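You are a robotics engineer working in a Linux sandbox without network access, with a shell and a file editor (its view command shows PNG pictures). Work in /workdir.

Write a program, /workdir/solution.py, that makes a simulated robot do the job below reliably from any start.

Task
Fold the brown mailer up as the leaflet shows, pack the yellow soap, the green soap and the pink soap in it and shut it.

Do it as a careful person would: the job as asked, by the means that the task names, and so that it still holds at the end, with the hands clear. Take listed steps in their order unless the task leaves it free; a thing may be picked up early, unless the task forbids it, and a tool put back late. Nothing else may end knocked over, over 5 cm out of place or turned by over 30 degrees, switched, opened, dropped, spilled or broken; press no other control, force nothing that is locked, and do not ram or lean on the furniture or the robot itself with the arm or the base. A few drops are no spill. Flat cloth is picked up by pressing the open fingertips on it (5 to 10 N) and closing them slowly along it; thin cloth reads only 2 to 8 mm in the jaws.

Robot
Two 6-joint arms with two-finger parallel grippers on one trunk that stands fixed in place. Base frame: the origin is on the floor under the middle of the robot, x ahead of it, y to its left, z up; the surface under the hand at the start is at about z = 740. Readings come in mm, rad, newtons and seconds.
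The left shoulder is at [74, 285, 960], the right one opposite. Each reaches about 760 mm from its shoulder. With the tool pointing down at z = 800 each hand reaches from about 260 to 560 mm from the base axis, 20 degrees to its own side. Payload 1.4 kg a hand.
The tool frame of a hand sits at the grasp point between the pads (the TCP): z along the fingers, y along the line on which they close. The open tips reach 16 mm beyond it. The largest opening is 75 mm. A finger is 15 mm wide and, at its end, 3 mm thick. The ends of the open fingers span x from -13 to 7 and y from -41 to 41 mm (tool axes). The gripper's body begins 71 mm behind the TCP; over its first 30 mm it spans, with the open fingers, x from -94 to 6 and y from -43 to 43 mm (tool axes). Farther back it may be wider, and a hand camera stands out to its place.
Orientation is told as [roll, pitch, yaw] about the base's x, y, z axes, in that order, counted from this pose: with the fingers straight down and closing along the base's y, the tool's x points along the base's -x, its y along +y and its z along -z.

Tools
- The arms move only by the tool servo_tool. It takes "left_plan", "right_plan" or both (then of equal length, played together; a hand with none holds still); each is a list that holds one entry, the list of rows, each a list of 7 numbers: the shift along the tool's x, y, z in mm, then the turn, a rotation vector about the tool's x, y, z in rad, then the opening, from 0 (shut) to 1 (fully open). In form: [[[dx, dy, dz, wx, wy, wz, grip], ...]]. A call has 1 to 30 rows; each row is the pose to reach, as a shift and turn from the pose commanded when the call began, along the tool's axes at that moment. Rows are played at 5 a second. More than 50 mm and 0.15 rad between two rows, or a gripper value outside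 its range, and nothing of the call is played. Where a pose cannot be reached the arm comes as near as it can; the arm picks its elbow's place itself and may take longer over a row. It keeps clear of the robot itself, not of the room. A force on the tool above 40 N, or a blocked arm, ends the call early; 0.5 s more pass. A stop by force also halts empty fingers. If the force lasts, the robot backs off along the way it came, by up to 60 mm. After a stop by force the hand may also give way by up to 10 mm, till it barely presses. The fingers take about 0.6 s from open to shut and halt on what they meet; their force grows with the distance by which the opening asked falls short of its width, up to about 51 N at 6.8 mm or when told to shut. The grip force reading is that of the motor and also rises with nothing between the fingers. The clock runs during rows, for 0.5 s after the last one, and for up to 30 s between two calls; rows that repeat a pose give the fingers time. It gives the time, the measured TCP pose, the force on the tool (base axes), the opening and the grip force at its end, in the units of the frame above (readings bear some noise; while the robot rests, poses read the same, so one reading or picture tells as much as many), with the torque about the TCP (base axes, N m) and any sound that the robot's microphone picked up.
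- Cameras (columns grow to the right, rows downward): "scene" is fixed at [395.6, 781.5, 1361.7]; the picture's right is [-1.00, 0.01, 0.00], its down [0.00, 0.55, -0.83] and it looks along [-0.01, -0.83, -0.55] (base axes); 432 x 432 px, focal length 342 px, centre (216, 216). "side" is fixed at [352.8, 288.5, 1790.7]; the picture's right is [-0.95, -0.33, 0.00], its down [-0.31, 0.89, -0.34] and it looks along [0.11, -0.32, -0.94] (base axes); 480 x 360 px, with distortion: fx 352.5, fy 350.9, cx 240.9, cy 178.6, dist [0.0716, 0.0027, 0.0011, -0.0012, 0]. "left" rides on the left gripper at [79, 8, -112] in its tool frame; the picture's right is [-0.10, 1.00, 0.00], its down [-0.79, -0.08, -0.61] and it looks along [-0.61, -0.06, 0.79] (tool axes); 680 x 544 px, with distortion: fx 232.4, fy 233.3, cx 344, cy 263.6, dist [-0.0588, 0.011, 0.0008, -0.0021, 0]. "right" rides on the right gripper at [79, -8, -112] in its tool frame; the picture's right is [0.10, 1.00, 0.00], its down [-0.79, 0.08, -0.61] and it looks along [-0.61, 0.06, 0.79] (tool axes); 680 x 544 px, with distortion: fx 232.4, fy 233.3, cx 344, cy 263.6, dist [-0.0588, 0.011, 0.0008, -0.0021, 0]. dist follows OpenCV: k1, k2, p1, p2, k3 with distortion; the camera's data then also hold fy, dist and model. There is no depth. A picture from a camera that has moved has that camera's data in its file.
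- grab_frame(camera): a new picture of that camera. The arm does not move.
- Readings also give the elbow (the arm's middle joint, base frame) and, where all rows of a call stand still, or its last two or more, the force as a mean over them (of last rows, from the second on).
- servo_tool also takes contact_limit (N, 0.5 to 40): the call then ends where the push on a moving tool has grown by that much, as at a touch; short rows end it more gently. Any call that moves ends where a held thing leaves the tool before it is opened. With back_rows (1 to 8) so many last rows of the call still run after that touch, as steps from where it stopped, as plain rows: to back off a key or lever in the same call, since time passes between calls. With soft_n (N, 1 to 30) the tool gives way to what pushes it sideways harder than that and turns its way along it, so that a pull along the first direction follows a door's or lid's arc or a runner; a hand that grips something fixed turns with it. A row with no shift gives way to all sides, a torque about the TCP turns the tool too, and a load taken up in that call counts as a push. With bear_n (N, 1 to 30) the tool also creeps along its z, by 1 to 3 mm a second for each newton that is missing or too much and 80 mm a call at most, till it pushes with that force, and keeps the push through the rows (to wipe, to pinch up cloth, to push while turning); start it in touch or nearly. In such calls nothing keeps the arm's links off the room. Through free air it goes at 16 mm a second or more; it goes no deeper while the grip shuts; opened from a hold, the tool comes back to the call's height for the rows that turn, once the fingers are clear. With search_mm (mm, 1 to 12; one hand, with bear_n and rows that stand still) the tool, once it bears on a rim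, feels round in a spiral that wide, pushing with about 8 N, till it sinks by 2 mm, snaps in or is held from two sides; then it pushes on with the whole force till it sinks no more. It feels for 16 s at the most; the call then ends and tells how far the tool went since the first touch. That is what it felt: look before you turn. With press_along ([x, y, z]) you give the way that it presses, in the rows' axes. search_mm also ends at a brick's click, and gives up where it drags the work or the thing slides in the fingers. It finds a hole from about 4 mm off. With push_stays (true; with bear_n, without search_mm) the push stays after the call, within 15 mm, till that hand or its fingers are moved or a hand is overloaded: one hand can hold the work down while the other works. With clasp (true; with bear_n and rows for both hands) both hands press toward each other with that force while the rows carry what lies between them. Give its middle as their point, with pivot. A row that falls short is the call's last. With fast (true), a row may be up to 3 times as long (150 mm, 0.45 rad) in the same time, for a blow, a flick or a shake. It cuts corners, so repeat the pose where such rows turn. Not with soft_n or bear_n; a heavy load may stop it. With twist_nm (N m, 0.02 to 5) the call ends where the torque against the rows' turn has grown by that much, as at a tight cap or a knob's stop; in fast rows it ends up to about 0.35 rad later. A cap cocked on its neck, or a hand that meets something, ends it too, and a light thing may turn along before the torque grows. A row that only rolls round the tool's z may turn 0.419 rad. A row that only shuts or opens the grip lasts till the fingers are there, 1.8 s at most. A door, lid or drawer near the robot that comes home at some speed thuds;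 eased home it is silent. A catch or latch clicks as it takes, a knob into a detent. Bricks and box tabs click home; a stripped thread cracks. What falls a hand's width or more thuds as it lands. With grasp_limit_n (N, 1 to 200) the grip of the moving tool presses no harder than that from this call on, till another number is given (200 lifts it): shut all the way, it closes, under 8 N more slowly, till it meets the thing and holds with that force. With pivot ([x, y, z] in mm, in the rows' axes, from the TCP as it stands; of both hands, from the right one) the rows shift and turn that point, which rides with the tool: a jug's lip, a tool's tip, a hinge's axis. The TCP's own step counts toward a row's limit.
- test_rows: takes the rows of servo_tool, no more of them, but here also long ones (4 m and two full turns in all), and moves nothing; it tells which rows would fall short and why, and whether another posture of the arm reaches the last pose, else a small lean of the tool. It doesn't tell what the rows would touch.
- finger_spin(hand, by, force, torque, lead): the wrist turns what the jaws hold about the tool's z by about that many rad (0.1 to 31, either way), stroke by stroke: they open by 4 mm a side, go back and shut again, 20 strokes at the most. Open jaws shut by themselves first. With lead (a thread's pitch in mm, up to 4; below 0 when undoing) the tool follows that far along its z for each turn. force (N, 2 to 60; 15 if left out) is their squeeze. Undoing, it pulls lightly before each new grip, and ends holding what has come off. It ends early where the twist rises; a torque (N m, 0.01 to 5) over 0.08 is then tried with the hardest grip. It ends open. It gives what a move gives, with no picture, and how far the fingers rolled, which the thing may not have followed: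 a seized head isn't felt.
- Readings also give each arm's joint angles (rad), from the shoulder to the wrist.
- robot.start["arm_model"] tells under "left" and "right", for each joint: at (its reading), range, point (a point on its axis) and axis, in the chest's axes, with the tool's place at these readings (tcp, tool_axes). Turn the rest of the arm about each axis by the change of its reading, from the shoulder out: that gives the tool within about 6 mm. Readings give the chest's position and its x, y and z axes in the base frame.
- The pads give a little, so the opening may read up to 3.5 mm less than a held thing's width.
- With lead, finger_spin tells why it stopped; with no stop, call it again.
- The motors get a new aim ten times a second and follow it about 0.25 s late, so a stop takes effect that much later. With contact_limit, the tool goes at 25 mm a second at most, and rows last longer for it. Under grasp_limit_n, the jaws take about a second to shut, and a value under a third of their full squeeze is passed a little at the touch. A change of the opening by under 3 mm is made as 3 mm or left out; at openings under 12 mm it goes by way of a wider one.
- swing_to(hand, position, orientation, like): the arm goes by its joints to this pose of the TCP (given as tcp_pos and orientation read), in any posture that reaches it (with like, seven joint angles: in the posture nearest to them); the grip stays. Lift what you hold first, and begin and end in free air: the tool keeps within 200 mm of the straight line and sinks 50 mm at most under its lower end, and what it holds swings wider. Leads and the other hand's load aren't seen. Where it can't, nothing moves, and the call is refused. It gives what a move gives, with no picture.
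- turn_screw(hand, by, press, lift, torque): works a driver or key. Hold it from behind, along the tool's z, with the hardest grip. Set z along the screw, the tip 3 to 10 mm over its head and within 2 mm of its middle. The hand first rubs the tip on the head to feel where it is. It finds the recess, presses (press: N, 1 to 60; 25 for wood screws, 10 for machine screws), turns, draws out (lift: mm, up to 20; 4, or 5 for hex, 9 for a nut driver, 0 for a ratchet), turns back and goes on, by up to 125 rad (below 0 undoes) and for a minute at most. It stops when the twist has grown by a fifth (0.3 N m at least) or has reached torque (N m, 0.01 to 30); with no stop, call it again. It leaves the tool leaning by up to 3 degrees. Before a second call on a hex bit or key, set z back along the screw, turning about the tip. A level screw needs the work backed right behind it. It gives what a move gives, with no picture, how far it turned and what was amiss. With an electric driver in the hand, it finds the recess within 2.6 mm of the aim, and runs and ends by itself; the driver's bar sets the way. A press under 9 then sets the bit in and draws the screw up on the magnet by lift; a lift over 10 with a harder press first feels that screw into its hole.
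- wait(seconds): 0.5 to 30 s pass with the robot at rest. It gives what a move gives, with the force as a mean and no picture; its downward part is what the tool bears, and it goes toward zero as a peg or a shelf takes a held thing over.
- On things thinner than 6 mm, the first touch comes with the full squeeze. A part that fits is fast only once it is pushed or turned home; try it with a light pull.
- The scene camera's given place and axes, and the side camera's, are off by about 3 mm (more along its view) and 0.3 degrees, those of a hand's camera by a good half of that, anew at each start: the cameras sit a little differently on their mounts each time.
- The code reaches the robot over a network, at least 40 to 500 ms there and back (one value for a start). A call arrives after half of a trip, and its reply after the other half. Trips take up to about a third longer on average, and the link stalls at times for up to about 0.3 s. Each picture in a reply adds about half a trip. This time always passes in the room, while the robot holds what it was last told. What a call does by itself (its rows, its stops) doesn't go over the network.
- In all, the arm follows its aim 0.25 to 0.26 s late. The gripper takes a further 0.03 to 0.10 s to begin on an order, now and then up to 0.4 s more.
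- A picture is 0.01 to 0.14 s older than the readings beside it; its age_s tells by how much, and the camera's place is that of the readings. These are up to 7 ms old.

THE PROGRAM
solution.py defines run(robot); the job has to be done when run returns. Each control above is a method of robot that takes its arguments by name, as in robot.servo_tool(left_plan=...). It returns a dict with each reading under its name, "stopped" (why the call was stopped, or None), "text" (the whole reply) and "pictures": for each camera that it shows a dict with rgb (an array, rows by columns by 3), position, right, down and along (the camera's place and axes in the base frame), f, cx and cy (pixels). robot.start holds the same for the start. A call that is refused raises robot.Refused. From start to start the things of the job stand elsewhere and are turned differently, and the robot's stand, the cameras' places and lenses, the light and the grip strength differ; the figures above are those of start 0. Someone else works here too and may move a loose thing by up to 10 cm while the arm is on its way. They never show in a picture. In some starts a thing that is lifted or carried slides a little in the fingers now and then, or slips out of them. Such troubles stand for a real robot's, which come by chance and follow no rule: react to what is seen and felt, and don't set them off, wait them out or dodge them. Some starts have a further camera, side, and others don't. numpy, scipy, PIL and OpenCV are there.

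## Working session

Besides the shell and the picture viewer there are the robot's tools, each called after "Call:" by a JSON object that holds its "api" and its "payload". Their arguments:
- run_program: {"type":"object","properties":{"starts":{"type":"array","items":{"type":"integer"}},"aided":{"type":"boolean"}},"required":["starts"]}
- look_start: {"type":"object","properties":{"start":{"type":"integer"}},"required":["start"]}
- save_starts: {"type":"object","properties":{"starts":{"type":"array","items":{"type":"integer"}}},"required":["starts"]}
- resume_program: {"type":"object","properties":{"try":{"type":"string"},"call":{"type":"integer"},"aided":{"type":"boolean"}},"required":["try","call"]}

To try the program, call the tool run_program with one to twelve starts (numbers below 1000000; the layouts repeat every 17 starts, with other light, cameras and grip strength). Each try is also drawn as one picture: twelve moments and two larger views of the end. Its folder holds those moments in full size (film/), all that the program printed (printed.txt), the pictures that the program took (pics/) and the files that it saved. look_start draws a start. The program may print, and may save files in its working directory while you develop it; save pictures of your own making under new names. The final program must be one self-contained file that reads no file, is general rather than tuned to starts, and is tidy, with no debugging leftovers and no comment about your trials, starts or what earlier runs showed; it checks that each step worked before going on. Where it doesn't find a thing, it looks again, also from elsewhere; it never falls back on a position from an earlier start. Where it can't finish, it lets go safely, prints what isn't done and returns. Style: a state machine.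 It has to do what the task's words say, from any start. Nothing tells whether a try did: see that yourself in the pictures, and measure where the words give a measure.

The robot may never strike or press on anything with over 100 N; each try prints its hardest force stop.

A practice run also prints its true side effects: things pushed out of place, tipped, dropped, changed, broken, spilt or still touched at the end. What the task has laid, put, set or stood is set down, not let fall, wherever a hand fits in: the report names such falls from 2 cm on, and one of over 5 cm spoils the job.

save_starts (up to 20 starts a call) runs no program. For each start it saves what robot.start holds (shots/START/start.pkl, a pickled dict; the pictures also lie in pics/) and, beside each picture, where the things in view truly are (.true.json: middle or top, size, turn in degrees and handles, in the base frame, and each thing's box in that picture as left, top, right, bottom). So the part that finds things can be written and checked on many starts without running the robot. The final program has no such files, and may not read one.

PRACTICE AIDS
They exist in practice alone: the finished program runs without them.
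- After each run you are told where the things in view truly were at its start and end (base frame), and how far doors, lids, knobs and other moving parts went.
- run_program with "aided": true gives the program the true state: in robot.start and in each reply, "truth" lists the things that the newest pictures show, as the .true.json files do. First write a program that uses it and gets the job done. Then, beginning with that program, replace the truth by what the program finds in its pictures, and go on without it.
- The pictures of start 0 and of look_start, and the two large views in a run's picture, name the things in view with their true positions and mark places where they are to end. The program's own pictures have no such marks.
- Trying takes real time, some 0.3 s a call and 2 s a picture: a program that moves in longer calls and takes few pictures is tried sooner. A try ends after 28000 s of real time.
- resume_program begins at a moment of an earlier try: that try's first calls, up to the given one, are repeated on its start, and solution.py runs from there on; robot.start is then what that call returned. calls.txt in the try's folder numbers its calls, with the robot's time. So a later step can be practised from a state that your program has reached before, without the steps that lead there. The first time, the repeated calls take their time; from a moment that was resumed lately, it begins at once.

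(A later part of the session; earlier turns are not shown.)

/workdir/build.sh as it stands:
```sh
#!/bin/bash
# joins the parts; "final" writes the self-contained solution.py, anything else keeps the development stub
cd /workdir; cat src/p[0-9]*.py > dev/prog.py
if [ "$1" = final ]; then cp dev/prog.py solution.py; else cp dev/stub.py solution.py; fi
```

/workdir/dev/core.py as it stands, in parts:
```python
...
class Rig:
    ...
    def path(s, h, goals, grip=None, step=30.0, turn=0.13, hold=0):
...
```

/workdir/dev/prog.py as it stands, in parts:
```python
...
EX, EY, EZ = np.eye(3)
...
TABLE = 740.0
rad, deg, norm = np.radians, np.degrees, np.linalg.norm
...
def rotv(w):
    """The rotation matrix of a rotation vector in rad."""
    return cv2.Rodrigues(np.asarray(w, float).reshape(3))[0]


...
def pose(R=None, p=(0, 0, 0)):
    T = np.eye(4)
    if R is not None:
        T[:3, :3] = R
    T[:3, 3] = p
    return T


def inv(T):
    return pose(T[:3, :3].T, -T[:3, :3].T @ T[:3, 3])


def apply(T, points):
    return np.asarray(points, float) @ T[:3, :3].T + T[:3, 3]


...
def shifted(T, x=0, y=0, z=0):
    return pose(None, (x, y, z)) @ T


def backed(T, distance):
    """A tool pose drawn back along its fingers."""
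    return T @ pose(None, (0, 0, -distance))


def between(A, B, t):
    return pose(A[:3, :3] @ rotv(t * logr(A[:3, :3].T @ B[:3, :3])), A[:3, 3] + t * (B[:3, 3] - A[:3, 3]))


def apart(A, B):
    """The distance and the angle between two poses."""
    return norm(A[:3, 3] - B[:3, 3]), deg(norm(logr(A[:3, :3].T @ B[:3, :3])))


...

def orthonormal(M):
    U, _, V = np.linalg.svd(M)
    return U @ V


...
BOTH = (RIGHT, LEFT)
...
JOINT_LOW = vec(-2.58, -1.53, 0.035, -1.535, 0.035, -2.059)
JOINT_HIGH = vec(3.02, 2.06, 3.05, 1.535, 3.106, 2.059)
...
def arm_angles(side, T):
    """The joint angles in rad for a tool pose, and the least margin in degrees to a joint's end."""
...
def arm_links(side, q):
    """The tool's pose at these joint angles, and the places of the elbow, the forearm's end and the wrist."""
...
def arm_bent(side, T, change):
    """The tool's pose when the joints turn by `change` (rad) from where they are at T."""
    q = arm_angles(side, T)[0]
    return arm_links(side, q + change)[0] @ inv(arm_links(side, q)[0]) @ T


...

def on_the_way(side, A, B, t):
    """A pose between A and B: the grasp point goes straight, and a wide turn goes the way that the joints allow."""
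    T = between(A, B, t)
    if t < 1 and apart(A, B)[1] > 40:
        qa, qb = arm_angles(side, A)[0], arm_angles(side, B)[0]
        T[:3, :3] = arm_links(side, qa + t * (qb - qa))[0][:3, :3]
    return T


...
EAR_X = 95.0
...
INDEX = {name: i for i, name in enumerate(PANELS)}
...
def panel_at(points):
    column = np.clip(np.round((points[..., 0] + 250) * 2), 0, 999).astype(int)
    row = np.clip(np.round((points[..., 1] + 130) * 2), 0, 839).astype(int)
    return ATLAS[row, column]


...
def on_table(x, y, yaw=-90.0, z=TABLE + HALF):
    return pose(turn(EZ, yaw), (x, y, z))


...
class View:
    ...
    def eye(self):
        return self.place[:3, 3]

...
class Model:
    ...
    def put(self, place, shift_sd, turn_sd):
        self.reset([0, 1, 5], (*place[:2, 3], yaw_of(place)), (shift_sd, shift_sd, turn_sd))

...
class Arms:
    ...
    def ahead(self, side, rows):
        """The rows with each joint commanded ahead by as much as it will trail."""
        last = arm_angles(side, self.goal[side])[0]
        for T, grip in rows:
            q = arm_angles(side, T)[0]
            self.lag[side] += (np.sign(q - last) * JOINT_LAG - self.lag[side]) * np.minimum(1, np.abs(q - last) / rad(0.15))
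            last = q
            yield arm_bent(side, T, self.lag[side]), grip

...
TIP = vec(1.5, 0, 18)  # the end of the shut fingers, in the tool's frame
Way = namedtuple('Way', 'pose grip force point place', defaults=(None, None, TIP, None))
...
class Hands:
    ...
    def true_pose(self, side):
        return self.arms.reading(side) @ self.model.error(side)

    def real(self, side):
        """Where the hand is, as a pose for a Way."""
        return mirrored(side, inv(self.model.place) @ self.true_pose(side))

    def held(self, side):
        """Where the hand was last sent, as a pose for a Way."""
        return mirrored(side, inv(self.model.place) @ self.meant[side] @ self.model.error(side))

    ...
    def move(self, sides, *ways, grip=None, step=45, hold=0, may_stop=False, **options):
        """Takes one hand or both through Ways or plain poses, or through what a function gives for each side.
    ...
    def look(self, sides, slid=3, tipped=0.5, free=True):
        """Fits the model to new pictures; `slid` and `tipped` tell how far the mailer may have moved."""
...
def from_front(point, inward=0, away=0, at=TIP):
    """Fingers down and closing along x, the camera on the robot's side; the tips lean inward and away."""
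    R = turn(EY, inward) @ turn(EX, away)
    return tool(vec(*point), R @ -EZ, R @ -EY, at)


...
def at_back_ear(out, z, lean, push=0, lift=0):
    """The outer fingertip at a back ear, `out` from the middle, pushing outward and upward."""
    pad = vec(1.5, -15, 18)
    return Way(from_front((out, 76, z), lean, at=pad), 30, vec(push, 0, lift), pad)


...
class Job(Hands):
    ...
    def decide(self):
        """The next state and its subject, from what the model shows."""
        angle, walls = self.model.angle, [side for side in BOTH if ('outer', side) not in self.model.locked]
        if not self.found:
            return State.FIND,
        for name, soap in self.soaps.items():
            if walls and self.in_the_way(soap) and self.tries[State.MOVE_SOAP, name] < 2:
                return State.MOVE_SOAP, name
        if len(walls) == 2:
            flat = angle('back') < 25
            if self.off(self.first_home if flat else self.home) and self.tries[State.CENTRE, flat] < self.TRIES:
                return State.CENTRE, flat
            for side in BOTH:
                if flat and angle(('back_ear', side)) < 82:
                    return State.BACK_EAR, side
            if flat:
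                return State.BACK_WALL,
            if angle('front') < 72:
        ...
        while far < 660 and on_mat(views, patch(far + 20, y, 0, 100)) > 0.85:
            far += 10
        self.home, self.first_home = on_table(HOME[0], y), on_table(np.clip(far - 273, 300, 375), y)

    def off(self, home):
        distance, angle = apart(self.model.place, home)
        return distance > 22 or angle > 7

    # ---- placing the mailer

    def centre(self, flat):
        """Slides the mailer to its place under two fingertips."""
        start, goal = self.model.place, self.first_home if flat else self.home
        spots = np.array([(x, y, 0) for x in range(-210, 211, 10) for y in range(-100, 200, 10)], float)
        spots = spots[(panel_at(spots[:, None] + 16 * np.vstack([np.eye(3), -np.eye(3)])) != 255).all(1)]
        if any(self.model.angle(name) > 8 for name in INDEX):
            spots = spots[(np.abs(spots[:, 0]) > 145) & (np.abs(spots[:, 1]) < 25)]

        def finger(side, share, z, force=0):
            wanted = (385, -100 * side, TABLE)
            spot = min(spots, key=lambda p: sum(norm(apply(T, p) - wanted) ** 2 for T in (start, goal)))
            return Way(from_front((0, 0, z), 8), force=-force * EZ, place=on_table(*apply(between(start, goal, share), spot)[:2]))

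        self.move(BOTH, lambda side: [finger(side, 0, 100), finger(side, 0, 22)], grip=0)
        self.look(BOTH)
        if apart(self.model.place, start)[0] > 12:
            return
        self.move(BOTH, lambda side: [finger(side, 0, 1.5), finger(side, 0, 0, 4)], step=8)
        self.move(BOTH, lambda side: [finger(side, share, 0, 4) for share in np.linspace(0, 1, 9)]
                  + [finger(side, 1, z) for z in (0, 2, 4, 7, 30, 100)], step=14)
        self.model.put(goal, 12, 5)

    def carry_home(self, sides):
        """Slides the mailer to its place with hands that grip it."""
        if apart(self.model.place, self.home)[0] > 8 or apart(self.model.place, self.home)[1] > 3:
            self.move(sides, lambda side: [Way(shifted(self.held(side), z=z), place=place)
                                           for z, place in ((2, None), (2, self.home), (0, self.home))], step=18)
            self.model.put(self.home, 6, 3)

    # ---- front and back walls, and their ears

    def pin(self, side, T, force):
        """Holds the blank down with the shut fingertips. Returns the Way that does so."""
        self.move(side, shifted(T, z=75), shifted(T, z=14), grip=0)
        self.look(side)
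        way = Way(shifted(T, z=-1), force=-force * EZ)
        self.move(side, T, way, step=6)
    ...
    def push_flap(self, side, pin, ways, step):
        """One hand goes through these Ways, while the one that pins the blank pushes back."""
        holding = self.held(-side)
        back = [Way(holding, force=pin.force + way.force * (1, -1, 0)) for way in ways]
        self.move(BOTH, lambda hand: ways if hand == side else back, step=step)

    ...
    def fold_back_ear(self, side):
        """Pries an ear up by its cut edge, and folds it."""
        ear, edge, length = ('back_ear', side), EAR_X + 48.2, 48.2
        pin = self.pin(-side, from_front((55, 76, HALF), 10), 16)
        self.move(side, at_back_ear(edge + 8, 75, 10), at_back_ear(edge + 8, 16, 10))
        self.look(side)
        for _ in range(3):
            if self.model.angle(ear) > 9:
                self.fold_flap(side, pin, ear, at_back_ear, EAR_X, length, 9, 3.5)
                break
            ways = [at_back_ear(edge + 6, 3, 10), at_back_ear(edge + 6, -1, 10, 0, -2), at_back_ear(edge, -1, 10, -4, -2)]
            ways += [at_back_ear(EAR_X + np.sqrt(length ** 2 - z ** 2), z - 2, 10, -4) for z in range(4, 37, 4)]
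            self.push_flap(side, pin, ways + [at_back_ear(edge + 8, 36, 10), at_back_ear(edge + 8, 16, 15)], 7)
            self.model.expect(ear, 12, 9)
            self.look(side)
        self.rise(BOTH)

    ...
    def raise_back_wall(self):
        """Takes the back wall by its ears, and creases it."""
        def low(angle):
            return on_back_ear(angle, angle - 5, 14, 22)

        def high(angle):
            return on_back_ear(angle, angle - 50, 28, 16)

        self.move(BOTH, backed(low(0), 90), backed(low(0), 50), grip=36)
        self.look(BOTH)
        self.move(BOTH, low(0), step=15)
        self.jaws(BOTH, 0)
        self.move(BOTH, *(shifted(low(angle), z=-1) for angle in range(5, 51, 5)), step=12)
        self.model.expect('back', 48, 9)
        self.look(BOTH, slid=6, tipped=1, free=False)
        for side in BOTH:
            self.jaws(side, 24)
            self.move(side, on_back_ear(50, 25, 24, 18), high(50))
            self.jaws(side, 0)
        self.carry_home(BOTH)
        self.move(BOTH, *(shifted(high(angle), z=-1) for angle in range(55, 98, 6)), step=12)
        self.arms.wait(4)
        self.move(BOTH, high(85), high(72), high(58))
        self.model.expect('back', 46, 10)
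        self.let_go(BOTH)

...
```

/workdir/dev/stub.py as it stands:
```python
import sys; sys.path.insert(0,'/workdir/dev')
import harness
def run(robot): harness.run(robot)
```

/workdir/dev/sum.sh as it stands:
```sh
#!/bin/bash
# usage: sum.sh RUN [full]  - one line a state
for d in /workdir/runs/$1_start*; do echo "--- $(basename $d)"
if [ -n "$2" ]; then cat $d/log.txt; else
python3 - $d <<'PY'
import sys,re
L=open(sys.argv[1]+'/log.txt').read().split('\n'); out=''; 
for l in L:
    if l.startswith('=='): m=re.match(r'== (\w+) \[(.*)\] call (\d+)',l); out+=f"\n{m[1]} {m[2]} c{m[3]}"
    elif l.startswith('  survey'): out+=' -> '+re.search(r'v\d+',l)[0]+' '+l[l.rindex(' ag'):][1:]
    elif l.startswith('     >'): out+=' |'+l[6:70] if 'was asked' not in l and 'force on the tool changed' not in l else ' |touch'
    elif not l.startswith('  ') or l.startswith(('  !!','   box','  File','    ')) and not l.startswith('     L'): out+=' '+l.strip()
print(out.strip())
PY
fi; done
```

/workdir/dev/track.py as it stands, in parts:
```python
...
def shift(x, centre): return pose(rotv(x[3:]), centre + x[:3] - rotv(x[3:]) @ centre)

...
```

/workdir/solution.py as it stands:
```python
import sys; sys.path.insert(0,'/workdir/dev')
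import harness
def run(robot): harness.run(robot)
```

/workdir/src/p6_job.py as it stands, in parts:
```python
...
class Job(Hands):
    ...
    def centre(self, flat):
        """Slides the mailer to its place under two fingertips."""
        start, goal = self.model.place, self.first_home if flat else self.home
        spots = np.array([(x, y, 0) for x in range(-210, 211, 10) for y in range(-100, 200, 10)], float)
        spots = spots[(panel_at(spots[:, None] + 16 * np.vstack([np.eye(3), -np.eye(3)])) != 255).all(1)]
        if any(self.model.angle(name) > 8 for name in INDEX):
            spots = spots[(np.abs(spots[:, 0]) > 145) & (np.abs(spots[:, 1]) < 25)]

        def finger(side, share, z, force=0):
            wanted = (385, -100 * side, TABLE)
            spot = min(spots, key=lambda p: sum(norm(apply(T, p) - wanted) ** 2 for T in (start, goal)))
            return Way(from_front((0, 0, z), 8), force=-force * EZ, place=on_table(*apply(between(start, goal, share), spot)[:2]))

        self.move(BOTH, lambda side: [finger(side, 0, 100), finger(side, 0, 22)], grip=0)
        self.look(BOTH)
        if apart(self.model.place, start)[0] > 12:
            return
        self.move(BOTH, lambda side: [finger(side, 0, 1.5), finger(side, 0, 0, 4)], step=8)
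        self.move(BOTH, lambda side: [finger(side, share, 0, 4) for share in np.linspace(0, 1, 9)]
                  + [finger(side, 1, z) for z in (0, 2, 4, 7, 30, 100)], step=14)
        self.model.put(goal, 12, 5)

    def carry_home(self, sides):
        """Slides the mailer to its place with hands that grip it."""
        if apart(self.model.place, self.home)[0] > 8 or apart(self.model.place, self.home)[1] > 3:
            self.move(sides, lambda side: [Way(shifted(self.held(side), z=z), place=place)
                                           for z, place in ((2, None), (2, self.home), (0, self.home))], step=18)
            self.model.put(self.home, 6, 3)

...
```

View /workdir/tmp/m.png

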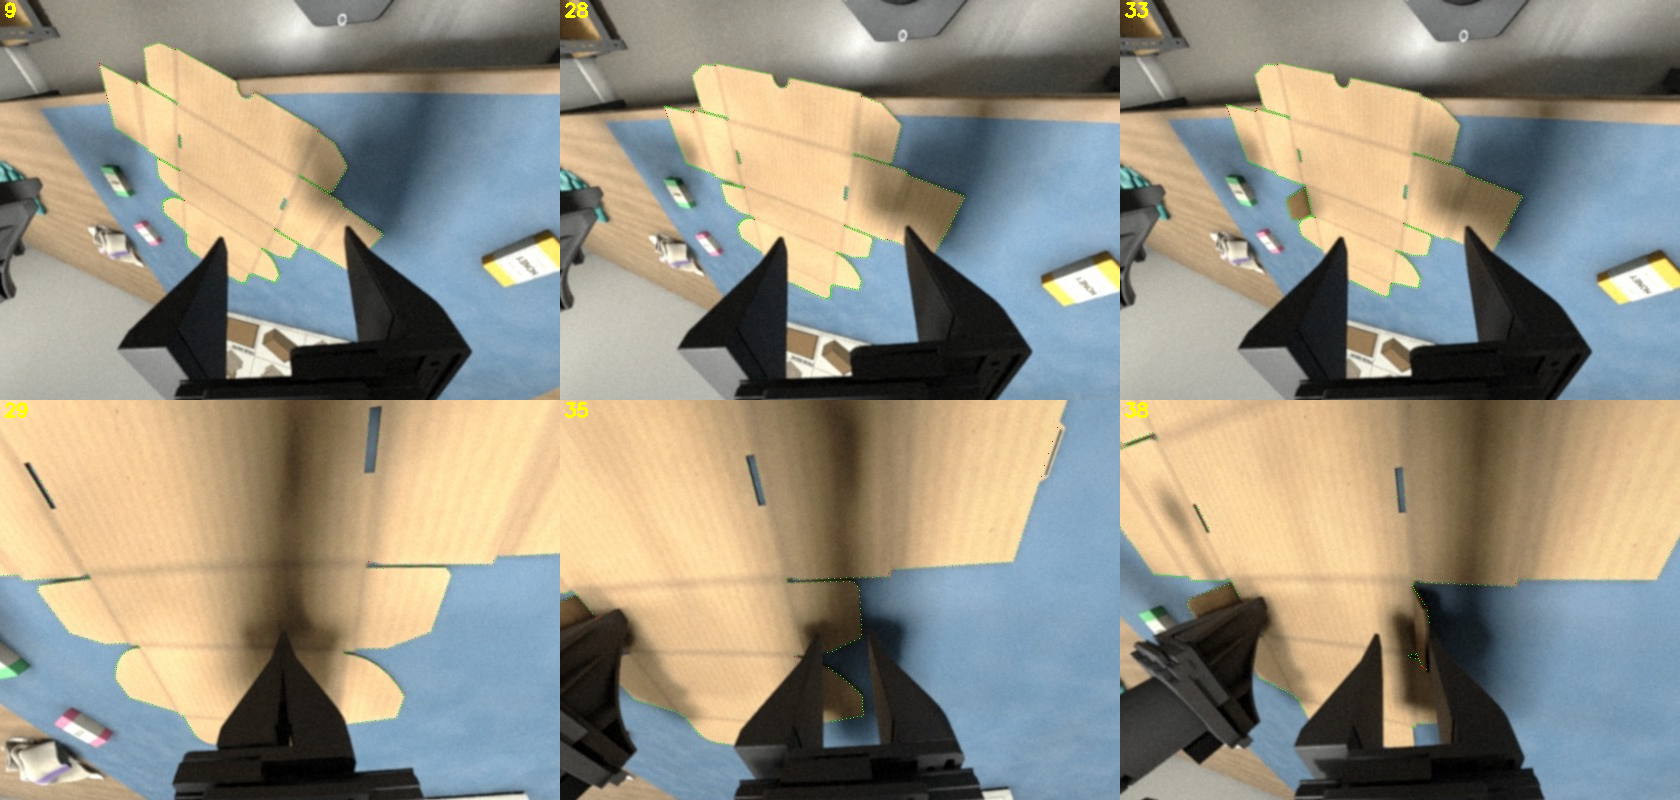

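```bash
cd /workdir; sed -n 1,136p dev/ops.py | cut -c1-250
```

```text
from job import *
c,n=lambda a:np.cos(rad(a)),lambda a:np.sin(rad(a))
def pin(s,sd,x,y,w,tilt=30,lift=True,f=20):
    T=s.pinpose(x,y,tilt)
    s.mv(sd,(s.unpin(sd,22) if lift else [])+[up(T,12)],grip=w); s.look(sd,'near',True,free=True)
    s.mv(sd,[up(T,0),between(up(T,-f/2),s.push(sd,T,vec(0,0,-f)),.5)],step=9); s.look(sd,'pinned')
def drag(s,goal,first=False):
    s.note('drag')
    turn=logr(goal[:3,:3]@s.M[:3,:3].T)[2]
    u=rotv(-EZ*0)@EX
    P=lambda z,f=0: (lambda sd: s.push(sd,tipose([110,20,z],lean(180,8),FWD),vec(0,0,-f)))
    if first:
        s.both(P(110),grip=75); s.looks('first',True,free=True)
    s.both(P(18),grip=0); s.looks('low',free=True)
    s.both(lambda sd:[P(1.5)(sd),P(-1,4)(sd)],step=8)
    M0=s.M.copy(); G={}
    for sd in (1,-1):
        G[HAND[sd]]=[]
        for t in (.25,.5,.75,1):
            s.M=between(M0,goal,t); G[HAND[sd]].append(s.W(HAND[sd],side(sd,P(-1,4)(sd))))
        G[HAND[sd]]+=[s.W(HAND[sd],side(sd,P(z)(sd))) for z in (-1,0.5,2,3.5,5,7,30)]
    s.M=goal if s.dry else M0
    s.both_w(G,step=12,turn=.06); s.looks('dragged',True,free=True)

def tips(s,y,tip,pts):
    """pts: x, z, tilt, force x, force z"""
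    return lambda sd:[s.push(sd,tipose([x,y,z],lean(180,t),FWD,tip),vec(F[0],0,F[1]) if F else np.zeros(3),tip) for x,z,t,*F in pts]

def pry(s,sd,y,x0,L,rise=30):
    tip=pad(30); X=x0+L; k=dict(hands=(sd,))
    s.both(tips(s,y,tip,[(X+7,70,10),(X+7,16,10)]),grip=30,**k); s.look(sd,'pry',tip=tip,free=True)
    s.both(tips(s,y,tip,[(X+6,3,10),(X+6,-1,10,0,-3),(X,-1,10,-5,-3)]+[(x0+np.sqrt(L*L-z*z),z-2,10,-5,0) for z in np.arange(4,rise+1,4)]+[(X+8,rise,10),(X+8,14,20)]),step=7,**k)
    s.look(sd,'pried',tip=tip,free=True)
def ear(s,sd,e,over=163):
    y=e*76; name=('bear' if e>0 else 'fear')+('R' if sd>0 else 'L'); s.note(name); tip=pad(30); k=dict(hands=(sd,))
    pry(s,sd,y,95,48.2,36); s.expect(**{name:20})
    A=lambda a: (95+48*c(a)-9*n(20),48*n(a)-9*c(20),20,-2*n(a)-1,1)
    E=lambda a,l,f: (95+l*c(a)+1.5*n(a),l*n(a)-1.5*c(a),np.interp(a,[90,150],[20,10]),-f*n(a),f*c(a))
    s.both(tips(s,y,tip,[(148,2,20)]+[A(a) for a in np.arange(13,71,8)]),step=10,**k); s.look(sd,'69',tip=tip)
    s.both(tips(s,y,tip,[E(78,37,2),E(88,36,2.5),E(100,36,2.5),E(115,36,3),E(130,36,3),E(145,36,4),E(over,36,4)]),step=12,**k); s.look(sd,'over',tip=tip)
    s.stay(5); s.both(tips(s,y,tip,[(62,30,10),(75,70,10)]),**k); s.expect(**{name:95}); s.look(sd,'off',tip=tip,free=True)
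def pin2(s,sd,x,y,tilt=10,f=16,z=70,F=(0,0)):
    T=tipose([x,y,1.5],lean(180,tilt),FWD)
    s.mv(sd,[up(T,z)],grip=0); s.mv(sd,up(T,12)); s.look(sd,'near',True,free=True)
    s.mv(sd,[up(T,0),s.push(sd,up(T,-1),vec(*F,-f))],step=6); s.look(sd,'pinned')
def away(s,sd,z=70,x=60):
    T=s.real(sd); s.mv(sd,[up(T,10),up(T,z),up(T,z,x)])
def ears(s,e):
    pin2(s,-1,55,e*76); ear(s,1,e,152)
    pin2(s,1,55,e*76); away(s,-1,70,20)
    ear(s,-1,e,152); away(s,1,65,10)
def G(e,a,tilt,l,r,back=0,dz=0,x=95):
    p=apply(hinge((0,e*51.5,0),e*EX,rad(a)),(x,e*(51.5+r),l))
    return up(tipose(p-back*lean(90,tilt),lean(90,tilt),FWD),dz)
def carry(s,poses,Ms,**k):
    M0=s.M; W={'left':[],'right':[]}
    for T,M in zip(poses,Ms):
        s.M=M
        for sd in (1,-1): W[HAND[sd]].append(s.W(HAND[sd],side(sd,T)))
    if not s.dry: s.M=M0
    s.both_w(W,**k)
def backwall(s,xc=405):
    s.note('backwall'); g1=lambda a,**k: G(1,a,a-5,14,22,**k); g2=lambda a,**k: G(1,a,a-50,28,16,**k)
    s.both(g1(0,back=50),grip=36); s.looks('above',free=True)
    s.both(g1(0),step=15); s.both(g1(0),grip=0); s.looks('gripped')
    s.both([g1(a,dz=-1) for a in np.linspace(5,50,10)],step=10,turn=.09); s.expect(back=50); s.looks('50'); s.pic('scene')
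    for sd in (1,-1):
        s.mv(sd,g1(50),grip=24); s.mv(sd,[G(1,50,25,24,18),g2(50)]); s.look(sd,'regrip',free=True); s.mv(sd,g2(50),grip=0)
    goal=pose(rotv(EZ*rad(-90)),(xc,0,741.5))
    carry(s,[g2(50,dz=4),g2(50,dz=4),g2(50)],[s.M,goal,goal],step=15); s.looks('carried')
    s.both([g2(a,dz=-1) for a in np.linspace(55,97,8)],step=10,turn=.09); s.expect(back=95); s.looks('97'); s.pic('scene'); s.stay(4)
    s.both([g2(a) for a in (85,72,58)]); s.expect(back=58); s.both(g2(58),grip=30); s.both(g2(58,back=45)); s.looks('free',free=True); s.pic('scene')
def flap(s,sd,front,along,pts,u=0,w=30,inner=False,pin=None):
    """pts: distance out, z, tilt, force out, force z; for the pad of the outer finger"""
    o,x=(-EY,EX) if front else (EX,-EY)
    tip=vec(1.5+min(u,10)*.4,(w/2 if front else -w/2)*(-1 if inner else 1),17.5); out=[]
    for d,z,t,*F in pts:
        z0=-EZ*c(t)-o*n(t); p=o*d+np.abs(x)*along
        T=tipose(p+z*EZ,z0*c(u)-x*n(u),x,tip)
        aim=o if pin is None else (p-pin)/((p-pin)@o)
        out.append(s.push(sd,T,aim*F[0]+EZ*F[1],tip) if F else T)
    s.tip=tip
    return out
def pin3(s,sd,T,f=22,z=80):
    s.mv(sd,[up(T,z)],grip=0); s.mv(sd,up(T,12)); s.look(sd,'near',True,free=True)
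    s.mv(sd,[up(T,0),s.push(sd,up(T,-1),vec(0,0,-f))],step=6); s.look(sd,'pinned')
def frontwall(s,sd=1):
    s.note('frontwall'); pin=vec(-30,20,0)
    s.mv(sd,tipose([150,-120,100],x=OUT))
    pin3(s,-sd,tipose([32,20,1.5],(-n(24),n(3),-c(24)),(-c(121),-n(121),0)),28)
    X,u=28,0
    go=lambda pts,pin=None,**k: s.mv(sd,flap(s,sd,True,X,pts,u,pin=pin),**k); L=64; x0=51.5
    go([(122,70,10),(122,16,10)],grip=30); s.look(sd,'pry',True,tip=s.tip,free=True)
    say=lambda k: s.dry or log(k,apply(s.here(sd),s.tip),apply(s.real(sd),s.tip),s.M[:3,:3].T@s.force(HAND[sd]))
    go([(120,3,10),(120,-4,10)],step=7,hold=2); say('down')
    go([(108,-3,10),(96,-1,10),(95,1,10)],step=6,hold=1); say('in')
    go([(95,z,10) for z in (2.5,4,6)]); say('lift')
    go([(x0+np.sqrt(L*L-(z-8)**2)-20,z,10) for z in np.arange(9,30,4)],step=11); say('more')
    go([(x0+np.sqrt(L*L-(z-8)**2)-20,z,10) for z in np.arange(33,50,4)],step=11); s.look(sd,'up',tip=s.tip)
    go([(124,52,10),(124,14,20)])
    s.expect(front=15); s.look(sd,'pried',tip=s.tip,free=True)
    if not s.dry and s.ang[IDX['front']]<.1: raise SystemExit
    X,u=48,20
    A=lambda a: (x0+L*c(a)-9*n(20),L*n(a)-9*c(20),20,-4*n(a)-1,1)
    E=lambda a,l,f: (x0+l*c(a)+1.5*n(a),l*n(a)-1.5*c(a),np.interp(a,[90,150],[20,10]),-f*n(a),f*c(a))
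    go([(121,14,20),(120,2,20)]+[A(a) for a in np.arange(10,71,8)],step=10); s.expect(front=70); s.look(sd,'66',tip=s.tip)
    go([E(78,53,4),E(88,52,4.5),E(100,52,5),E(115,52,5.5)],step=12); s.look(sd,'115',tip=s.tip)
    go([E(130,52,6),E(143,52,7),E(152,52,7)],step=12); s.expect(front=152); s.look(sd,'over',tip=s.tip)
    s.stay(5); go([E(135,52,3),E(115,52,2),E(95,52,0),(66,55,20),(70,90,10)],step=20); s.expect(front=91); s.look(sd,'off',tip=s.tip,free=True)
def earpose(a,z=44,l=36):
    d=vec(c(a),n(a),0)
    return tipose(vec(95,-51.5,z)+l*d,(0,0,-1),-d)
def frontear(s,sd,over=152):
    name='fear'+('R' if sd>0 else 'L'); s.note(name)
    s.mv(sd,[up(earpose(20),45)],grip=50); s.look(sd,'above',free=True)
    s.mv(sd,earpose(20),step=15); s.mv(sd,earpose(20),grip=0); s.expect(**{name:20}); s.look(sd,'gripped')
    s.mv(sd,[earpose(a) for a in np.linspace(30,over,13)],turn=.12); s.expect(**{name:over}); s.look(sd,'over'); s.stay(5)
    s.mv(sd,[earpose(a) for a in np.linspace(over,91,6)]); s.expect(**{name:91}); s.mv(sd,earpose(91),grip=24); s.mv(sd,up(earpose(91),45)); s.look(sd,'off',free=True)
def pinch(s,sd,front,along,d,w,t,f,z=1.5):
    """Inner fingertip at distance d out, opening w, tilt t (+: tips lean inward), pressing f."""
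    return flap(s,sd,front,along,[(d,z,t,0,-f)],w=w,inner=True)[0]
def pinchpry(s,sd,front,along,x0,L,to,name,f=25,sq=9,hold=0,t0=4,w0=74,z0=70):
    d=x0+L+3.5-w0; w=L+x0-d
    P=lambda *a,**k: pinch(s,sd,front,along,*a,**k)
    s.mv(sd,[P(d,w0,t0,0,z0),P(d,w0,t0,0,14)],grip=w0,grasp_limit_n=200); s.look(sd,'near',True,tip=s.tip,free=True)
    s.mv(sd,[P(d,w0,t0,0,2),P(d,w0,t0,f,0)],step=7)
    s.mv(sd,P(d+1,w,t0,f,0),grip=0,grasp_limit_n=sq); log('  w',s.width(HAND[sd]))
    s.mv(sd,[P(d+1,w,t0-a,f,0) for a in np.linspace(0,to,6)[1:]],turn=.149); s.expect(**{name:to}); s.look(sd,'turned',tip=s.tip)
    if hold: s.stay(hold)
    s.mv(sd,P(d+1,w,t0-to,f/2,0),grip=75,grasp_limit_n=200); s.expect(**{name:to*.45}); s.mv(sd,[P(d+1,w,t0-to,0,20),P(d,74,0,0,60)]); s.look(sd,'off',tip=s.tip,free=True)
def wallgrip(s,sd,a,X=76,u=15,f=10):
    P=lambda a,back=0: tipose(vec(X,-51.5-(36+back)*c(a),(36+back)*n(a))+back*vec(n(u),0,0),c(u)*vec(0,c(a),-n(a))-n(u)*EX,OUT)
    s.mv(sd,[P(90,75),P(a,42)],grip=40); s.look(sd,'above',True,free=True)
    s.mv(sd,P(a),step=15); s.mv(sd,P(a),grip=0); s.mv(sd,s.push(sd,P(91),vec(0,0,-f))); s.expect(front=91); s.look(sd,'held')
def letgo(s,sd,w=30,d=50):
    T=s.real(sd); s.mv(sd,T,grip=w); s.mv(sd,T@pose(None,(0,0,-d)))
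```

```bash
cd /workdir; python3 - <<'E'
import re
p='src/p6_job.py'; s=open(p).read()
old=s[s.index("        self.move(BOTH, lambda side: [finger(side, 0, 1.5), finger(side, 0, 0, 4)], step=8)"):s.index("    def carry_home")]
new='''        self.move(BOTH, lambda side: [finger(side, 0, 1.5), finger(side, 0, 0, 4)], step=8)
        self.look(BOTH, free=False)
        for k in range(4):
            self.move(BOTH, lambda side: [finger(side, share, 0, 4) for share in np.linspace(k/4, k/4+.25, 3)], step=14)
            self.model.put(between(self.model.place, goal, .5/(4-k)), 12, 7)
            self.look(BOTH, free=False)
        self.move(BOTH, lambda side: [finger(side, 1, z) for z in (0, 2, 4, 7, 30, 100)], step=14)
        self.model.put(goal, 12, 5)

'''
s=s.replace(old,new); open(p,'w').write(s)
E
./build.sh; echo '{"halt":1,"steps":1,"trace":["CENTRE"],"resume":"/workdir/runs/080_start2/s031.pkl"}' > dev/opts.json
```

```text
(no output)
```

Call:
{"api": "resume_program", "payload": {"try": "080_start2", "call": 31, "aided": true}}

```text
start 2: the program ran to its end; ended at 49 s after 30 calls; force stops 0; side effects: none; picture: runs/081_start2/film.png
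truly, at the start (base frame, mm): brown mailer middle [351.0, 33.0, 741.0], turned -31.0 degrees; yellow soap middle [360.0, 331.0, 748.0], turned -57.0 degrees; brown mailer inside top [353.0, 37.0, 743.0], turned -31.0 degrees; green soap middle [288.0, -320.0, 748.0], turned -102.0 degrees; pink soap middle [408.0, -302.0, 748.0], turned -82.0 degrees; brown mailer back wall middle [394.0, 105.0, 741.0], turned to -0.0 degrees (shut 90.0, open 0.0); brown mailer right front ear middle [411.0, -97.0, 741.0], turned to -0.0 degrees (shut 90.0, open 0.0); brown mailer left outer wall middle [240.0, 100.0, 741.0], turned to -0.0 degrees (shut 90.0, open 0.0); brown mailer left back ear middle [292.0, 163.0, 741.0], turned to 0.0 degrees (shut 90.0, open 0.0); brown mailer front wall middle [309.0, -38.0, 741.0], turned to 0.0 degrees (shut 90.0, open 0.0); brown mailer left wall top middle [210.0, 117.0, 741.0], turned to -0.0 degrees (shut 90.0, open 0.0); brown mailer left front ear middle [209.0, 23.0, 741.0], turned to -0.0 degrees (shut 90.0, open 0.0); brown mailer lid middle [435.0, 175.0, 741.0], turned to -0.0 degrees (shut 90.0, open 0.0); brown mailer left lid wing middle [341.0, 231.0, 741.0], turned to 0.0 degrees (shut 90.0, open 0.0); brown mailer left inner wall middle [180.0, 135.0, 741.0], turned to -0.0 degrees (shut 90.0, open 0.0); brown mailer right back ear middle [494.0, 43.0, 741.0], turned to 0.0 degrees (shut 90.0, open 0.0)
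truly, at the end (base frame, mm): brown mailer middle [357.0, 10.0, 742.0], turned -58.0 degrees; yellow soap middle [360.0, 331.0, 748.0], turned -57.0 degrees; brown mailer inside top [360.0, 12.0, 743.0], turned -58.0 degrees; green soap middle [343.0, -390.0, 748.0], turned -90.0 degrees; pink soap middle [408.0, -302.0, 748.0], turned -82.0 degrees; brown mailer right front ear middle [349.0, -133.0, 742.0], turned to 0.1 degrees (shut 90.0, open 0.0); brown mailer left back ear middle [364.0, 153.0, 742.0], turned to 0.0 degrees (shut 90.0, open 0.0); brown mailer left wall top middle [270.0, 150.0, 742.0], turned to -0.0 degrees (shut 90.0, open 0.0); brown mailer left inner wall middle [252.0, 179.0, 742.0], turned to 0.0 degrees (shut 90.0, open 0.0); brown mailer left outer wall middle [288.0, 121.0, 742.0], turned to 0.0 degrees (shut 90.0, open 0.0); brown mailer right outer wall middle [425.0, -101.0, 742.0], turned to 0.0 degrees (shut 90.0, open 0.0); brown mailer left lid wing middle [439.0, 190.0, 742.0], turned to 0.0 degrees (shut 90.0, open 0.0); brown mailer right wall top middle [443.0, -130.0, 742.0], turned to 0.0 degrees (shut 90.0, open 0.0); brown mailer right inner wall middle [461.0, -159.0, 742.0], turned to 0.0 degrees (shut 90.0, open 0.0); brown mailer front wall middle [286.0, -33.0, 742.0], turned to -0.0 degrees (shut 90.0, open 0.0); brown mailer left front ear middle [225.0, 67.0, 742.0], turned to 0.0 degrees (shut 90.0, open 0.0)
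truly, parts that move: brown mailer back wall turns from 90 (shut) to 0 (open) degrees: -0 at the start, -0 to -0 on the way, 0 at the end; brown mailer right front ear turns from 90 (shut) to 0 (open) degrees: -0 at the start, -0 to 0.1 on the way, 0.1 at the end; brown mailer left outer wall turns from 90 (shut) to 0 (open) degrees: -0 at the start, -0 to -0 on the way, 0 at the end; brown mailer left back ear turns from 90 (shut) to 0 (open) degrees: 0 at the start, 0 to 0 on the way, 0 at the end; brown mailer front wall turns from 90 (shut) to 0 (open) degrees: 0 at the start, 0 to 0 on the way, -0 at the end; brown mailer left wall top turns from 90 (shut) to 0 (open) degrees: -0 at the start, -0 to -0 on the way, -0 at the end; brown mailer left front ear turns from 90 (shut) to 0 (open) degrees: -0 at the start, -0 to -0 on the way, 0 at the end; brown mailer lid turns from 90 (shut) to 0 (open) degrees: -0 at the start, -0 to -0 on the way, -0 at the end
```

```bash
cd /workdir; dev/sum.sh 081 full | cut -c1-220
```

```text
--- 081_start2
== CENTRE [np.True_] call 31 t=28
     L1272 v0 R[107 -34  22] F[0 0 2] w0 L[49 61 21] F[0 0 1] w0 box(351,33,-31)
  centre  v1 R[110 -29  22] lag5 jump6 v2 L[40 58 19] lag9 jump9 ag0.89 box(351,33,-31)
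     L1276 v3 R[115 -30   0] F[-1 -1  6] w0 L[41 61 -1] F[ 3 -1 14] w0 box(351,33,-31)
  centre  v4 R[112 -33   1] lag3 jump5 v5 L[46 60  1] lag5 jump6 ag0.89 box(351,33,-31)
     L1279 v6 R[109 -43   2] F[3 6 5] w0 L[44 61  2] F[ 6 -1 11] w0 box(351,32,-32)
  centre  v7 R[110 -38   2] lag19 jump11 v8 L[46 61  2] lag21 jump8 ag0.89 box(351,32,-32)
     L1279 v9 R[ 94 -68   1] F[4 5 5] w0 L[31 62  2] F[8 0 8] w0 box(352,27,-39)
  centre  v10 R[101 -51   1] lag17 jump3 v11 L[43 61  2] lag26 jump3 ag0.87 box(352,27,-39)
     L1279 v12 R[ 91 -74   0] F[5 5 7] w0 L[25 62  2] F[8 0 8] w0 box(353,21,-48)
  centre  v13 R[ 96 -56   1] lag21 jump8 v14 L[40 61  2] lag28 jump4 ag0.88 box(353,21,-48)
     L1279 v15 R[ 82 -77   1] F[ 6  5 10] w0 L[24 60  2] F[10  0 11] w0 box(350,17,-56)
  centre  v16 R[ 91 -59   1] lag24 jump20 v17 L[35 60  2] lag33 jump15 ag0.88 box(350,17,-56)
     L1282 v18 R[ 79 -81  99] F[-1  0 -1] w0 L[ 4 73 95] F[ 0  0 -1] w0 box(357,10,-58)
     L1200 v19 R[162 -14 168] F[-1  4  0] w75 L[163 -15 167] F[-1  3  0] w75 box(357,10,-58)
  survey  v20 R[120 -99 169] lag2 jump94 v21 L[158  68 169] lag4 jump83 ag0.87 box(357,10,-58)
== CENTRE [np.True_] call 61 t=49
stopped
```

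```bash
cd /workdir; ls runs/080_start0 | head -80 | tr '\n' ' '; grep -h "out of reach" -r runs/0[5-8]*/calls.txt runs/0[5-8]*/printed.txt runs/0[5-8]*/log.txt 2>/dev/null | cut -c1-600 | sort | uniq | head -12; tail -3 runs/080_start0/calls.txt | cut -c1-400; cat dev/dry2.py
```

```text
calls.txt d000.pkl d001.pkl d002.pkl d003.pkl d004.pkl d005.pkl d006.pkl d007.pkl d008.pkl d009.pkl d010.pkl d011.pkl d012.pkl d013.pkl d014.pkl d015.pkl d016.pkl d017.pkl d018.pkl d019.pkl d020.pkl d021.pkl d022.pkl d023.pkl d024.pkl d025.pkl d026.pkl d027.pkl d028.pkl d029.pkl d030.pkl d031.pkl d032.pkl d033.pkl d034.pkl d035.pkl film film.png log.txt pics printed.txt s000.pkl s012.pkl s020.pkl s028.pkl s036.pkl s051.pkl s067.pkl s085.pkl solution.py v000.jpg v001.jpg v002.jpg v003.jpg v004.jpg v005.jpg v006.jpg v007.jpg v008.jpg v009.jpg v010.jpg v011.jpg v012.jpg v013.jpg v014.jpg v015.jpg v016.jpg v017.jpg v018.jpg v019.jpg v020.jpg v021.jpg v022.jpg v023.jpg v024.jpg v025.jpg v026.jpg v027.jpg v028.jpg      > 111 left hand out of reach, approached as far as the arm can: row 6 (row 6: joint 4 at its end (1 is at the should
     > 111 right hand out of reach, approached as far as the arm can: row 6 (row 6: joint 4 at its end (1 is at the shoul
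     > 86 left hand out of reach, approached as far as the arm can: row 6 (row 6: joint 4 at its end (1 is at the should
   > left hand out of reach, approached as far as the arm can: row 6 (row 6: the arm would meet the robot's body; short by 5.0 mm and 0.017 rad)
   > right hand out of reach, approached as far as the arm can: row 1 (row 1: joint 4 at its end (1 is at the shoulder); short by 7.0 mm and 0.0 rad)
   > right hand out of reach, approached as far as the arm can: row 1 (row 1: joint 4 at its end (1 is at the shoulder); short by 7.0 mm and 0.035 rad)
   > right hand out of reach, approached as far as the arm can: row 1 (row 1: joint 6 at its end (1 is at the shoulder); short by 4.0 mm and 0.122 rad)
   > right hand out of reach, approached as far as the arm can: row 1 (row 1: joint 6 at its end (1 is at the shoulder); short by 5.0 mm and 0.14 rad)
   > right hand out of reach, approached as far as the arm can: row 1 (row 1: the arm would meet the other arm; short by 25.0 mm and 0.07 rad)
   > right hand out of reach, approached as far as the arm can: row 10 (row 10: joint 4 at its end (1 is at the shoulder); short by 11.0 mm and 0.0 rad)
   > right hand out of reach, approached as far as the arm can: row 13 (row 13: joint 4 at its end (1 is at the shoulder); short by 4.0 mm and 0.035 rad)
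   > right hand out of reach, approached as far as the arm can: row 13 (row 13: joint 4 at its end (1 is at the shoulder); short by 7.0 mm and 0.07 rad)
85 130.7 s grab_frame
86 133.4 s servo_tool
87 133.5 s grab_frame
import sys; sys.path[:0]=['/workdir/dev','/workdir']
import plan,dry as olddry,model as old,tools,collections
from prog import *
import prog
from u1 import key,short
H={1:'right',-1:'left'}
class Fake:
    class Refused(Exception): pass
    def __init__(s,st):
        s.T={h:pose(Rotation.from_euler('xyz',st[H[h]+'_orientation']).as_matrix()@TOOL_DOWN,st[H[h]+'_tcp_pos']) for h in BOTH}; s.w={h:75 for h in BOTH}; s.t=0; s.rep=collections.OrderedDict(); s.lim=200; s.start=dict(s.reply(),pictures=st['pictures']); s.n=0; s.frames=[]
    def reply(s):
        r=dict(text='heard: click',stopped=None,time_s=s.t)
        for h in BOTH: r.update({H[h]+'_tcp_pos':s.T[h][:3,3],H[h]+'_orientation':Rotation.from_matrix(s.T[h][:3,:3]@TOOL_DOWN).as_euler('xyz'),H[h]+'_gripper_width':max(s.w[h],42) if s.lim==10 else s.w[h]})
        return r
    def wait(s,seconds): s.t+=seconds; return s.reply()
    def swing_to(s,hand,position,orientation,like): s.T[1 if hand=='right' else -1]=pose(Rotation.from_euler('xyz',orientation).as_matrix()@TOOL_DOWN,position); return s.reply()
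    def servo_tool(s,left_plan=None,right_plan=None,grasp_limit_n=None,**k):
        s.lim=grasp_limit_n or s.lim
        P={h:p[0] for h,p in ((-1,left_plan),(1,right_plan)) if p}; T0=dict(s.T); n=len(next(iter(P.values()))); s.n+=1
        f=sys._getframe()
        while not (f.f_code.co_filename.endswith('prog.py') and f.f_code.co_qualname.startswith('Job') and f.f_code.co_name not in ('push_flap','rise','wings','bend','pin')): f=f.f_back
        worst=s.rep.setdefault((f.f_lineno,f.f_code.co_name),{}); m=s.job.model; M=m.place; ang=rad([m.angle(key(n)) for n in old.NAMES])
        for i in range(n):
            for h,p in P.items():
                T=T0[h]@pose(rotv(p[i][3:6]),p[i][:3]); d,a=apart(T,s.T[h]); assert d<50 and a<8.59,(d,a); s.T[h]=T; s.w[h]=p[i][6]*75
            if i%3 and i<n-1: continue
            for h in P:
                vals=dict(marg=arm_angles(h,s.T[h])[1],plate=plan.body_gap(plan.arm_balls(H[h],s.T[h],s.w[h])))
                if s.full:
                    r=plan.gaps(H[h],inv(M)@s.T[h],s.w[h],ang,M,tipfree=1)
                    vals|=dict(low=r['low'],other=olddry.other_gap(H[h],s.T[h],s.w[h],H[-h],s.T[-h],s.w[-h]),**dict(zip(old.NAMES,r['per'])))
                for k_,v in vals.items(): worst[k_]=min(worst.get(k_,999),v)
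        s.t+=n*.2+.7; s.frames.append((f.f_lineno,ang,[(inv(M)@s.T[h],s.w[h]) for h in BOTH]))
        return s.reply()
class Dry(Job):
    looks=0
    def look(s,sides,**k): s.looks+=len(each(sides)); return []
    def fixed_views(s): return s.views
    def snap(s,side): return s.views[-1]
    def note_soaps(s,views):
        for n in s.true:
            if n not in s.packed: s.soaps[n]=s.true[n]
    def rise(s,sides,z=90):
        if sys._getframe(1).f_code.co_name=='move_soap': l=sys._getframe(1).f_locals; s.true[l['name']]=l['spot']; s.notes.append((l['name'][0],l['soap'][:2,3].round(),l['spot'][:2,3].round(),round(l['merit'](l['spot']),2),l['lean']))
        super().rise(sides,z)
    def find(s):
        T=tools.truth(s.k); m=T['brown mailer']; s.views=[s.view_of(p,{'left':-1,'right':1}.get(c)) for c,p in s.robot.start['pictures'].items()]
        for v,p in zip(s.views,s.robot.start['pictures'].values()): v.place=View(p).place
        for side in BOTH: s.arms.swing(side, s.for_arm(side, Way(shifted(READY, 30, z=30), place=on_table(*HOME)))[0])
        s.model=Model(on_table(*m['centre'][:2],m['yaw'])); s.true={n:on_table(*T[n+' soap']['centre'][:2],T[n+' soap']['yaw'],740) for n in SOAP_HUES}
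        s.note_soaps([]); s.choose_home(s.views); s.found=True
        edge=min(x for x in range(100,500,5) if on_mat(s.views,patch(x,0,0,330))>.15); s.notes=[s.first_home[:2,3].round(),'edge',edge]
def go(k,full):
    f=Fake(tools.start(k)); f.full=full; j=f.job=Dry(f); j.k=k; j.run(); print(k,*j.notes,f't={f.t:.0f} calls={f.n} looks={j.looks}'); return f
if __name__=='__main__':
    full=sys.argv[1]=='full'; ks=[int(a) for a in sys.argv[2:]] or range(17); reps=[go(k,full).rep for k in ks]; src=open('/workdir/dev/prog.py').read().split('\n')
    for key_ in sorted({k for r in reps for k in r}):
        out=[]
        for k in dict.fromkeys(x for r in reps for x in r.get(key_,{})):
            v={s:round(r[key_][k]) for s,r in zip(ks,reps) if key_ in r and r[key_][k]<(6 if k in('marg','plate','low','other') else 2)}
            if v: out.append(f'{k}:{v if k in("marg","plate") and len(v)<6 else min(v.values())}')
        if out: print(*key_,' '.join(out))
```

```bash
cd /workdir; cat > dev/ed.py <<'E'
"""ed(part, start_marker, end_marker, new) replaces from start_marker up to (not including) end_marker; rep(part, old, new)."""
import glob
def _p(n): return glob.glob(f'/workdir/src/p{n}_*.py')[0]
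def ed(n,a,b,new):
    s=open(_p(n)).read(); assert s.count(a)==1,(s.count(a),a); i=s.index(a); j=s.index(b,i+1) if b else len(s); open(_p(n),'w').write(s[:i]+new+s[j:])
def rep(n,old,new,count=1):
    s=open(_p(n)).read(); assert s.count(old)==count,(s.count(old),old); open(_p(n),'w').write(s.replace(old,new))
E
python3 - <<'E'
import sys; sys.path.insert(0,'dev')
from ed import *
rep(1,'''def on_the_way(side''','''def within_reach(side, T):
    """The pose with the same grasp point, leaned as far as the joints' ends make it."""
    for _ in range(8):
        q = arm_angles(side, T)[0]
        allowed = np.clip(q, JOINT_LOW + 0.03, JOINT_HIGH - 0.03)
        if norm(q - allowed) < 0.002:
            break
        T = pose(arm_links(side, allowed)[0][:3, :3], T[:3, 3])
    return T


def on_the_way(side''')
rep(4,"yield arm_bent(side, T, self.lag[side]), grip","yield within_reach(side, arm_bent(side, T, self.lag[side])), grip")
rep(6,"flat = angle('back') < 25","flat = bool(angle('back') < 25)")
ed(6,"    def centre(self, flat):","    def carry_home",'''    def centre(self, flat):
        """Slides the mailer to its place under two fingertips."""
        start, goal = self.model.place, self.first_home if flat else self.home
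        spots = np.array([(x, y, 0) for x in range(-210, 211, 10) for y in range(-100, 200, 10)], float)
        spots = spots[(panel_at(spots[:, None] + 24 * np.vstack([np.eye(3), -np.eye(3)])) != 255).all(1)]
        if any(self.model.angle(name) > 8 for name in INDEX):
            spots = spots[(np.abs(spots[:, 0]) > 145) & (np.abs(spots[:, 1]) < 25)]

        def finger(side, z, force=0):
            wanted = (390, -130 * side, TABLE)
            spot = min(spots, key=lambda p: sum(norm(apply(T, p) - wanted) ** 2 for T in (start, goal)))
            return Way(from_front((0, 0, z), 8), force=-force * EZ, place=on_table(*apply(start, spot)[:2]))

        def tips():
            return np.array([apply(self.true_pose(side), TIP) for side in BOTH])

        def drag(side):
            now, tip = self.model.place, apply(self.true_pose(side), TIP)
            shifts = [apply(between(now, goal, share) @ inv(now), tip) - tip for share in np.linspace(0, 1, 9)]
            return [Way(self.held(side), force=-3 * EZ, place=shifted(now, *shift[:2])) for shift in shifts]

        self.move(BOTH, lambda side: [finger(side, 100), finger(side, 22)], grip=0)
        self.look(BOTH)
        if apart(self.model.place, start)[0] > 12:
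            return
        self.move(BOTH, lambda side: [finger(side, 1.5), finger(side, 0, 3)], step=8)
        for _ in range(3):
            before = tips()
            self.move(BOTH, drag, step=14)
            self.model.put(carried(before, tips()) @ self.model.place, 10, 5)
            self.look(BOTH, free=False)
            if not self.off(goal, 0.6):
                break
        self.move(BOTH, lambda side: [Way(self.real(side), force=-2 * EZ), *(shifted(self.real(side), z=z) for z in (10, 100))])

''')
ed(6,"    def off(self, home):","    # ---- placing",'''    def off(self, home, slack=1):
        distance, angle = apart(self.model.place, home)
        return distance > 22 * slack or angle > 7 * slack

''')
rep(1,'''def orthonormal(M):''','''def carried(before, after):
    """The slide and the turn about z that take two points to where they are afterwards."""
    (ax, ay, _), (bx, by, _) = before[1] - before[0], after[1] - after[0]
    R = rotv(EZ * (np.arctan2(by, bx) - np.arctan2(ay, ax)))
    return pose(R, after.mean(0) - R @ before.mean(0))


def orthonormal(M):''')
ed(6,"            ways = [at_back_ear(edge + 6, 3, 10)","            self.push_flap(side, pin, ways + [at_back",'''            ways = [at_back_ear(edge + 6, 3, 10), at_back_ear(edge + 6, -1.5, 10, 0, -3), at_back_ear(edge, -1.5, 10, -7, -2)]
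            ways += [at_back_ear(EAR_X + np.sqrt(length ** 2 - z ** 2), z - 2, 10, z / 9 - 7) for z in range(4, 37, 4)]
''')
rep(6,"self.move(BOTH, backed(low(0), 90), backed(low(0), 50), grip=36)","self.move(BOTH, backed(low(0), 52), grip=36)")
E
./build.sh; echo '{"halt":1,"stop":["SIDE_WALL"]}' > dev/opts.json; python3 dev/dry2.py quick 0 2 7
```

```text
The mailer is folded, packed and shut.
0 [375. -25.] edge 240 t=391 calls=179 looks=88
The mailer is folded, packed and shut.
2 [350.  14.] edge 185 ('g', array([ 288., -320.]), array([ 340., -390.]), np.float64(0.96), 0) t=406 calls=188 looks=90
The mailer is folded, packed and shut.
7 [375.  25.] edge 295 ('g', array([ 432., -247.]), array([ 430., -282.]), np.float64(0.98), 8) t=406 calls=188 looks=90
1425 pry_front_wall marg:{2: 5}
1666 crease_tuck marg:{0: 5, 2: 2, 7: 3}
```

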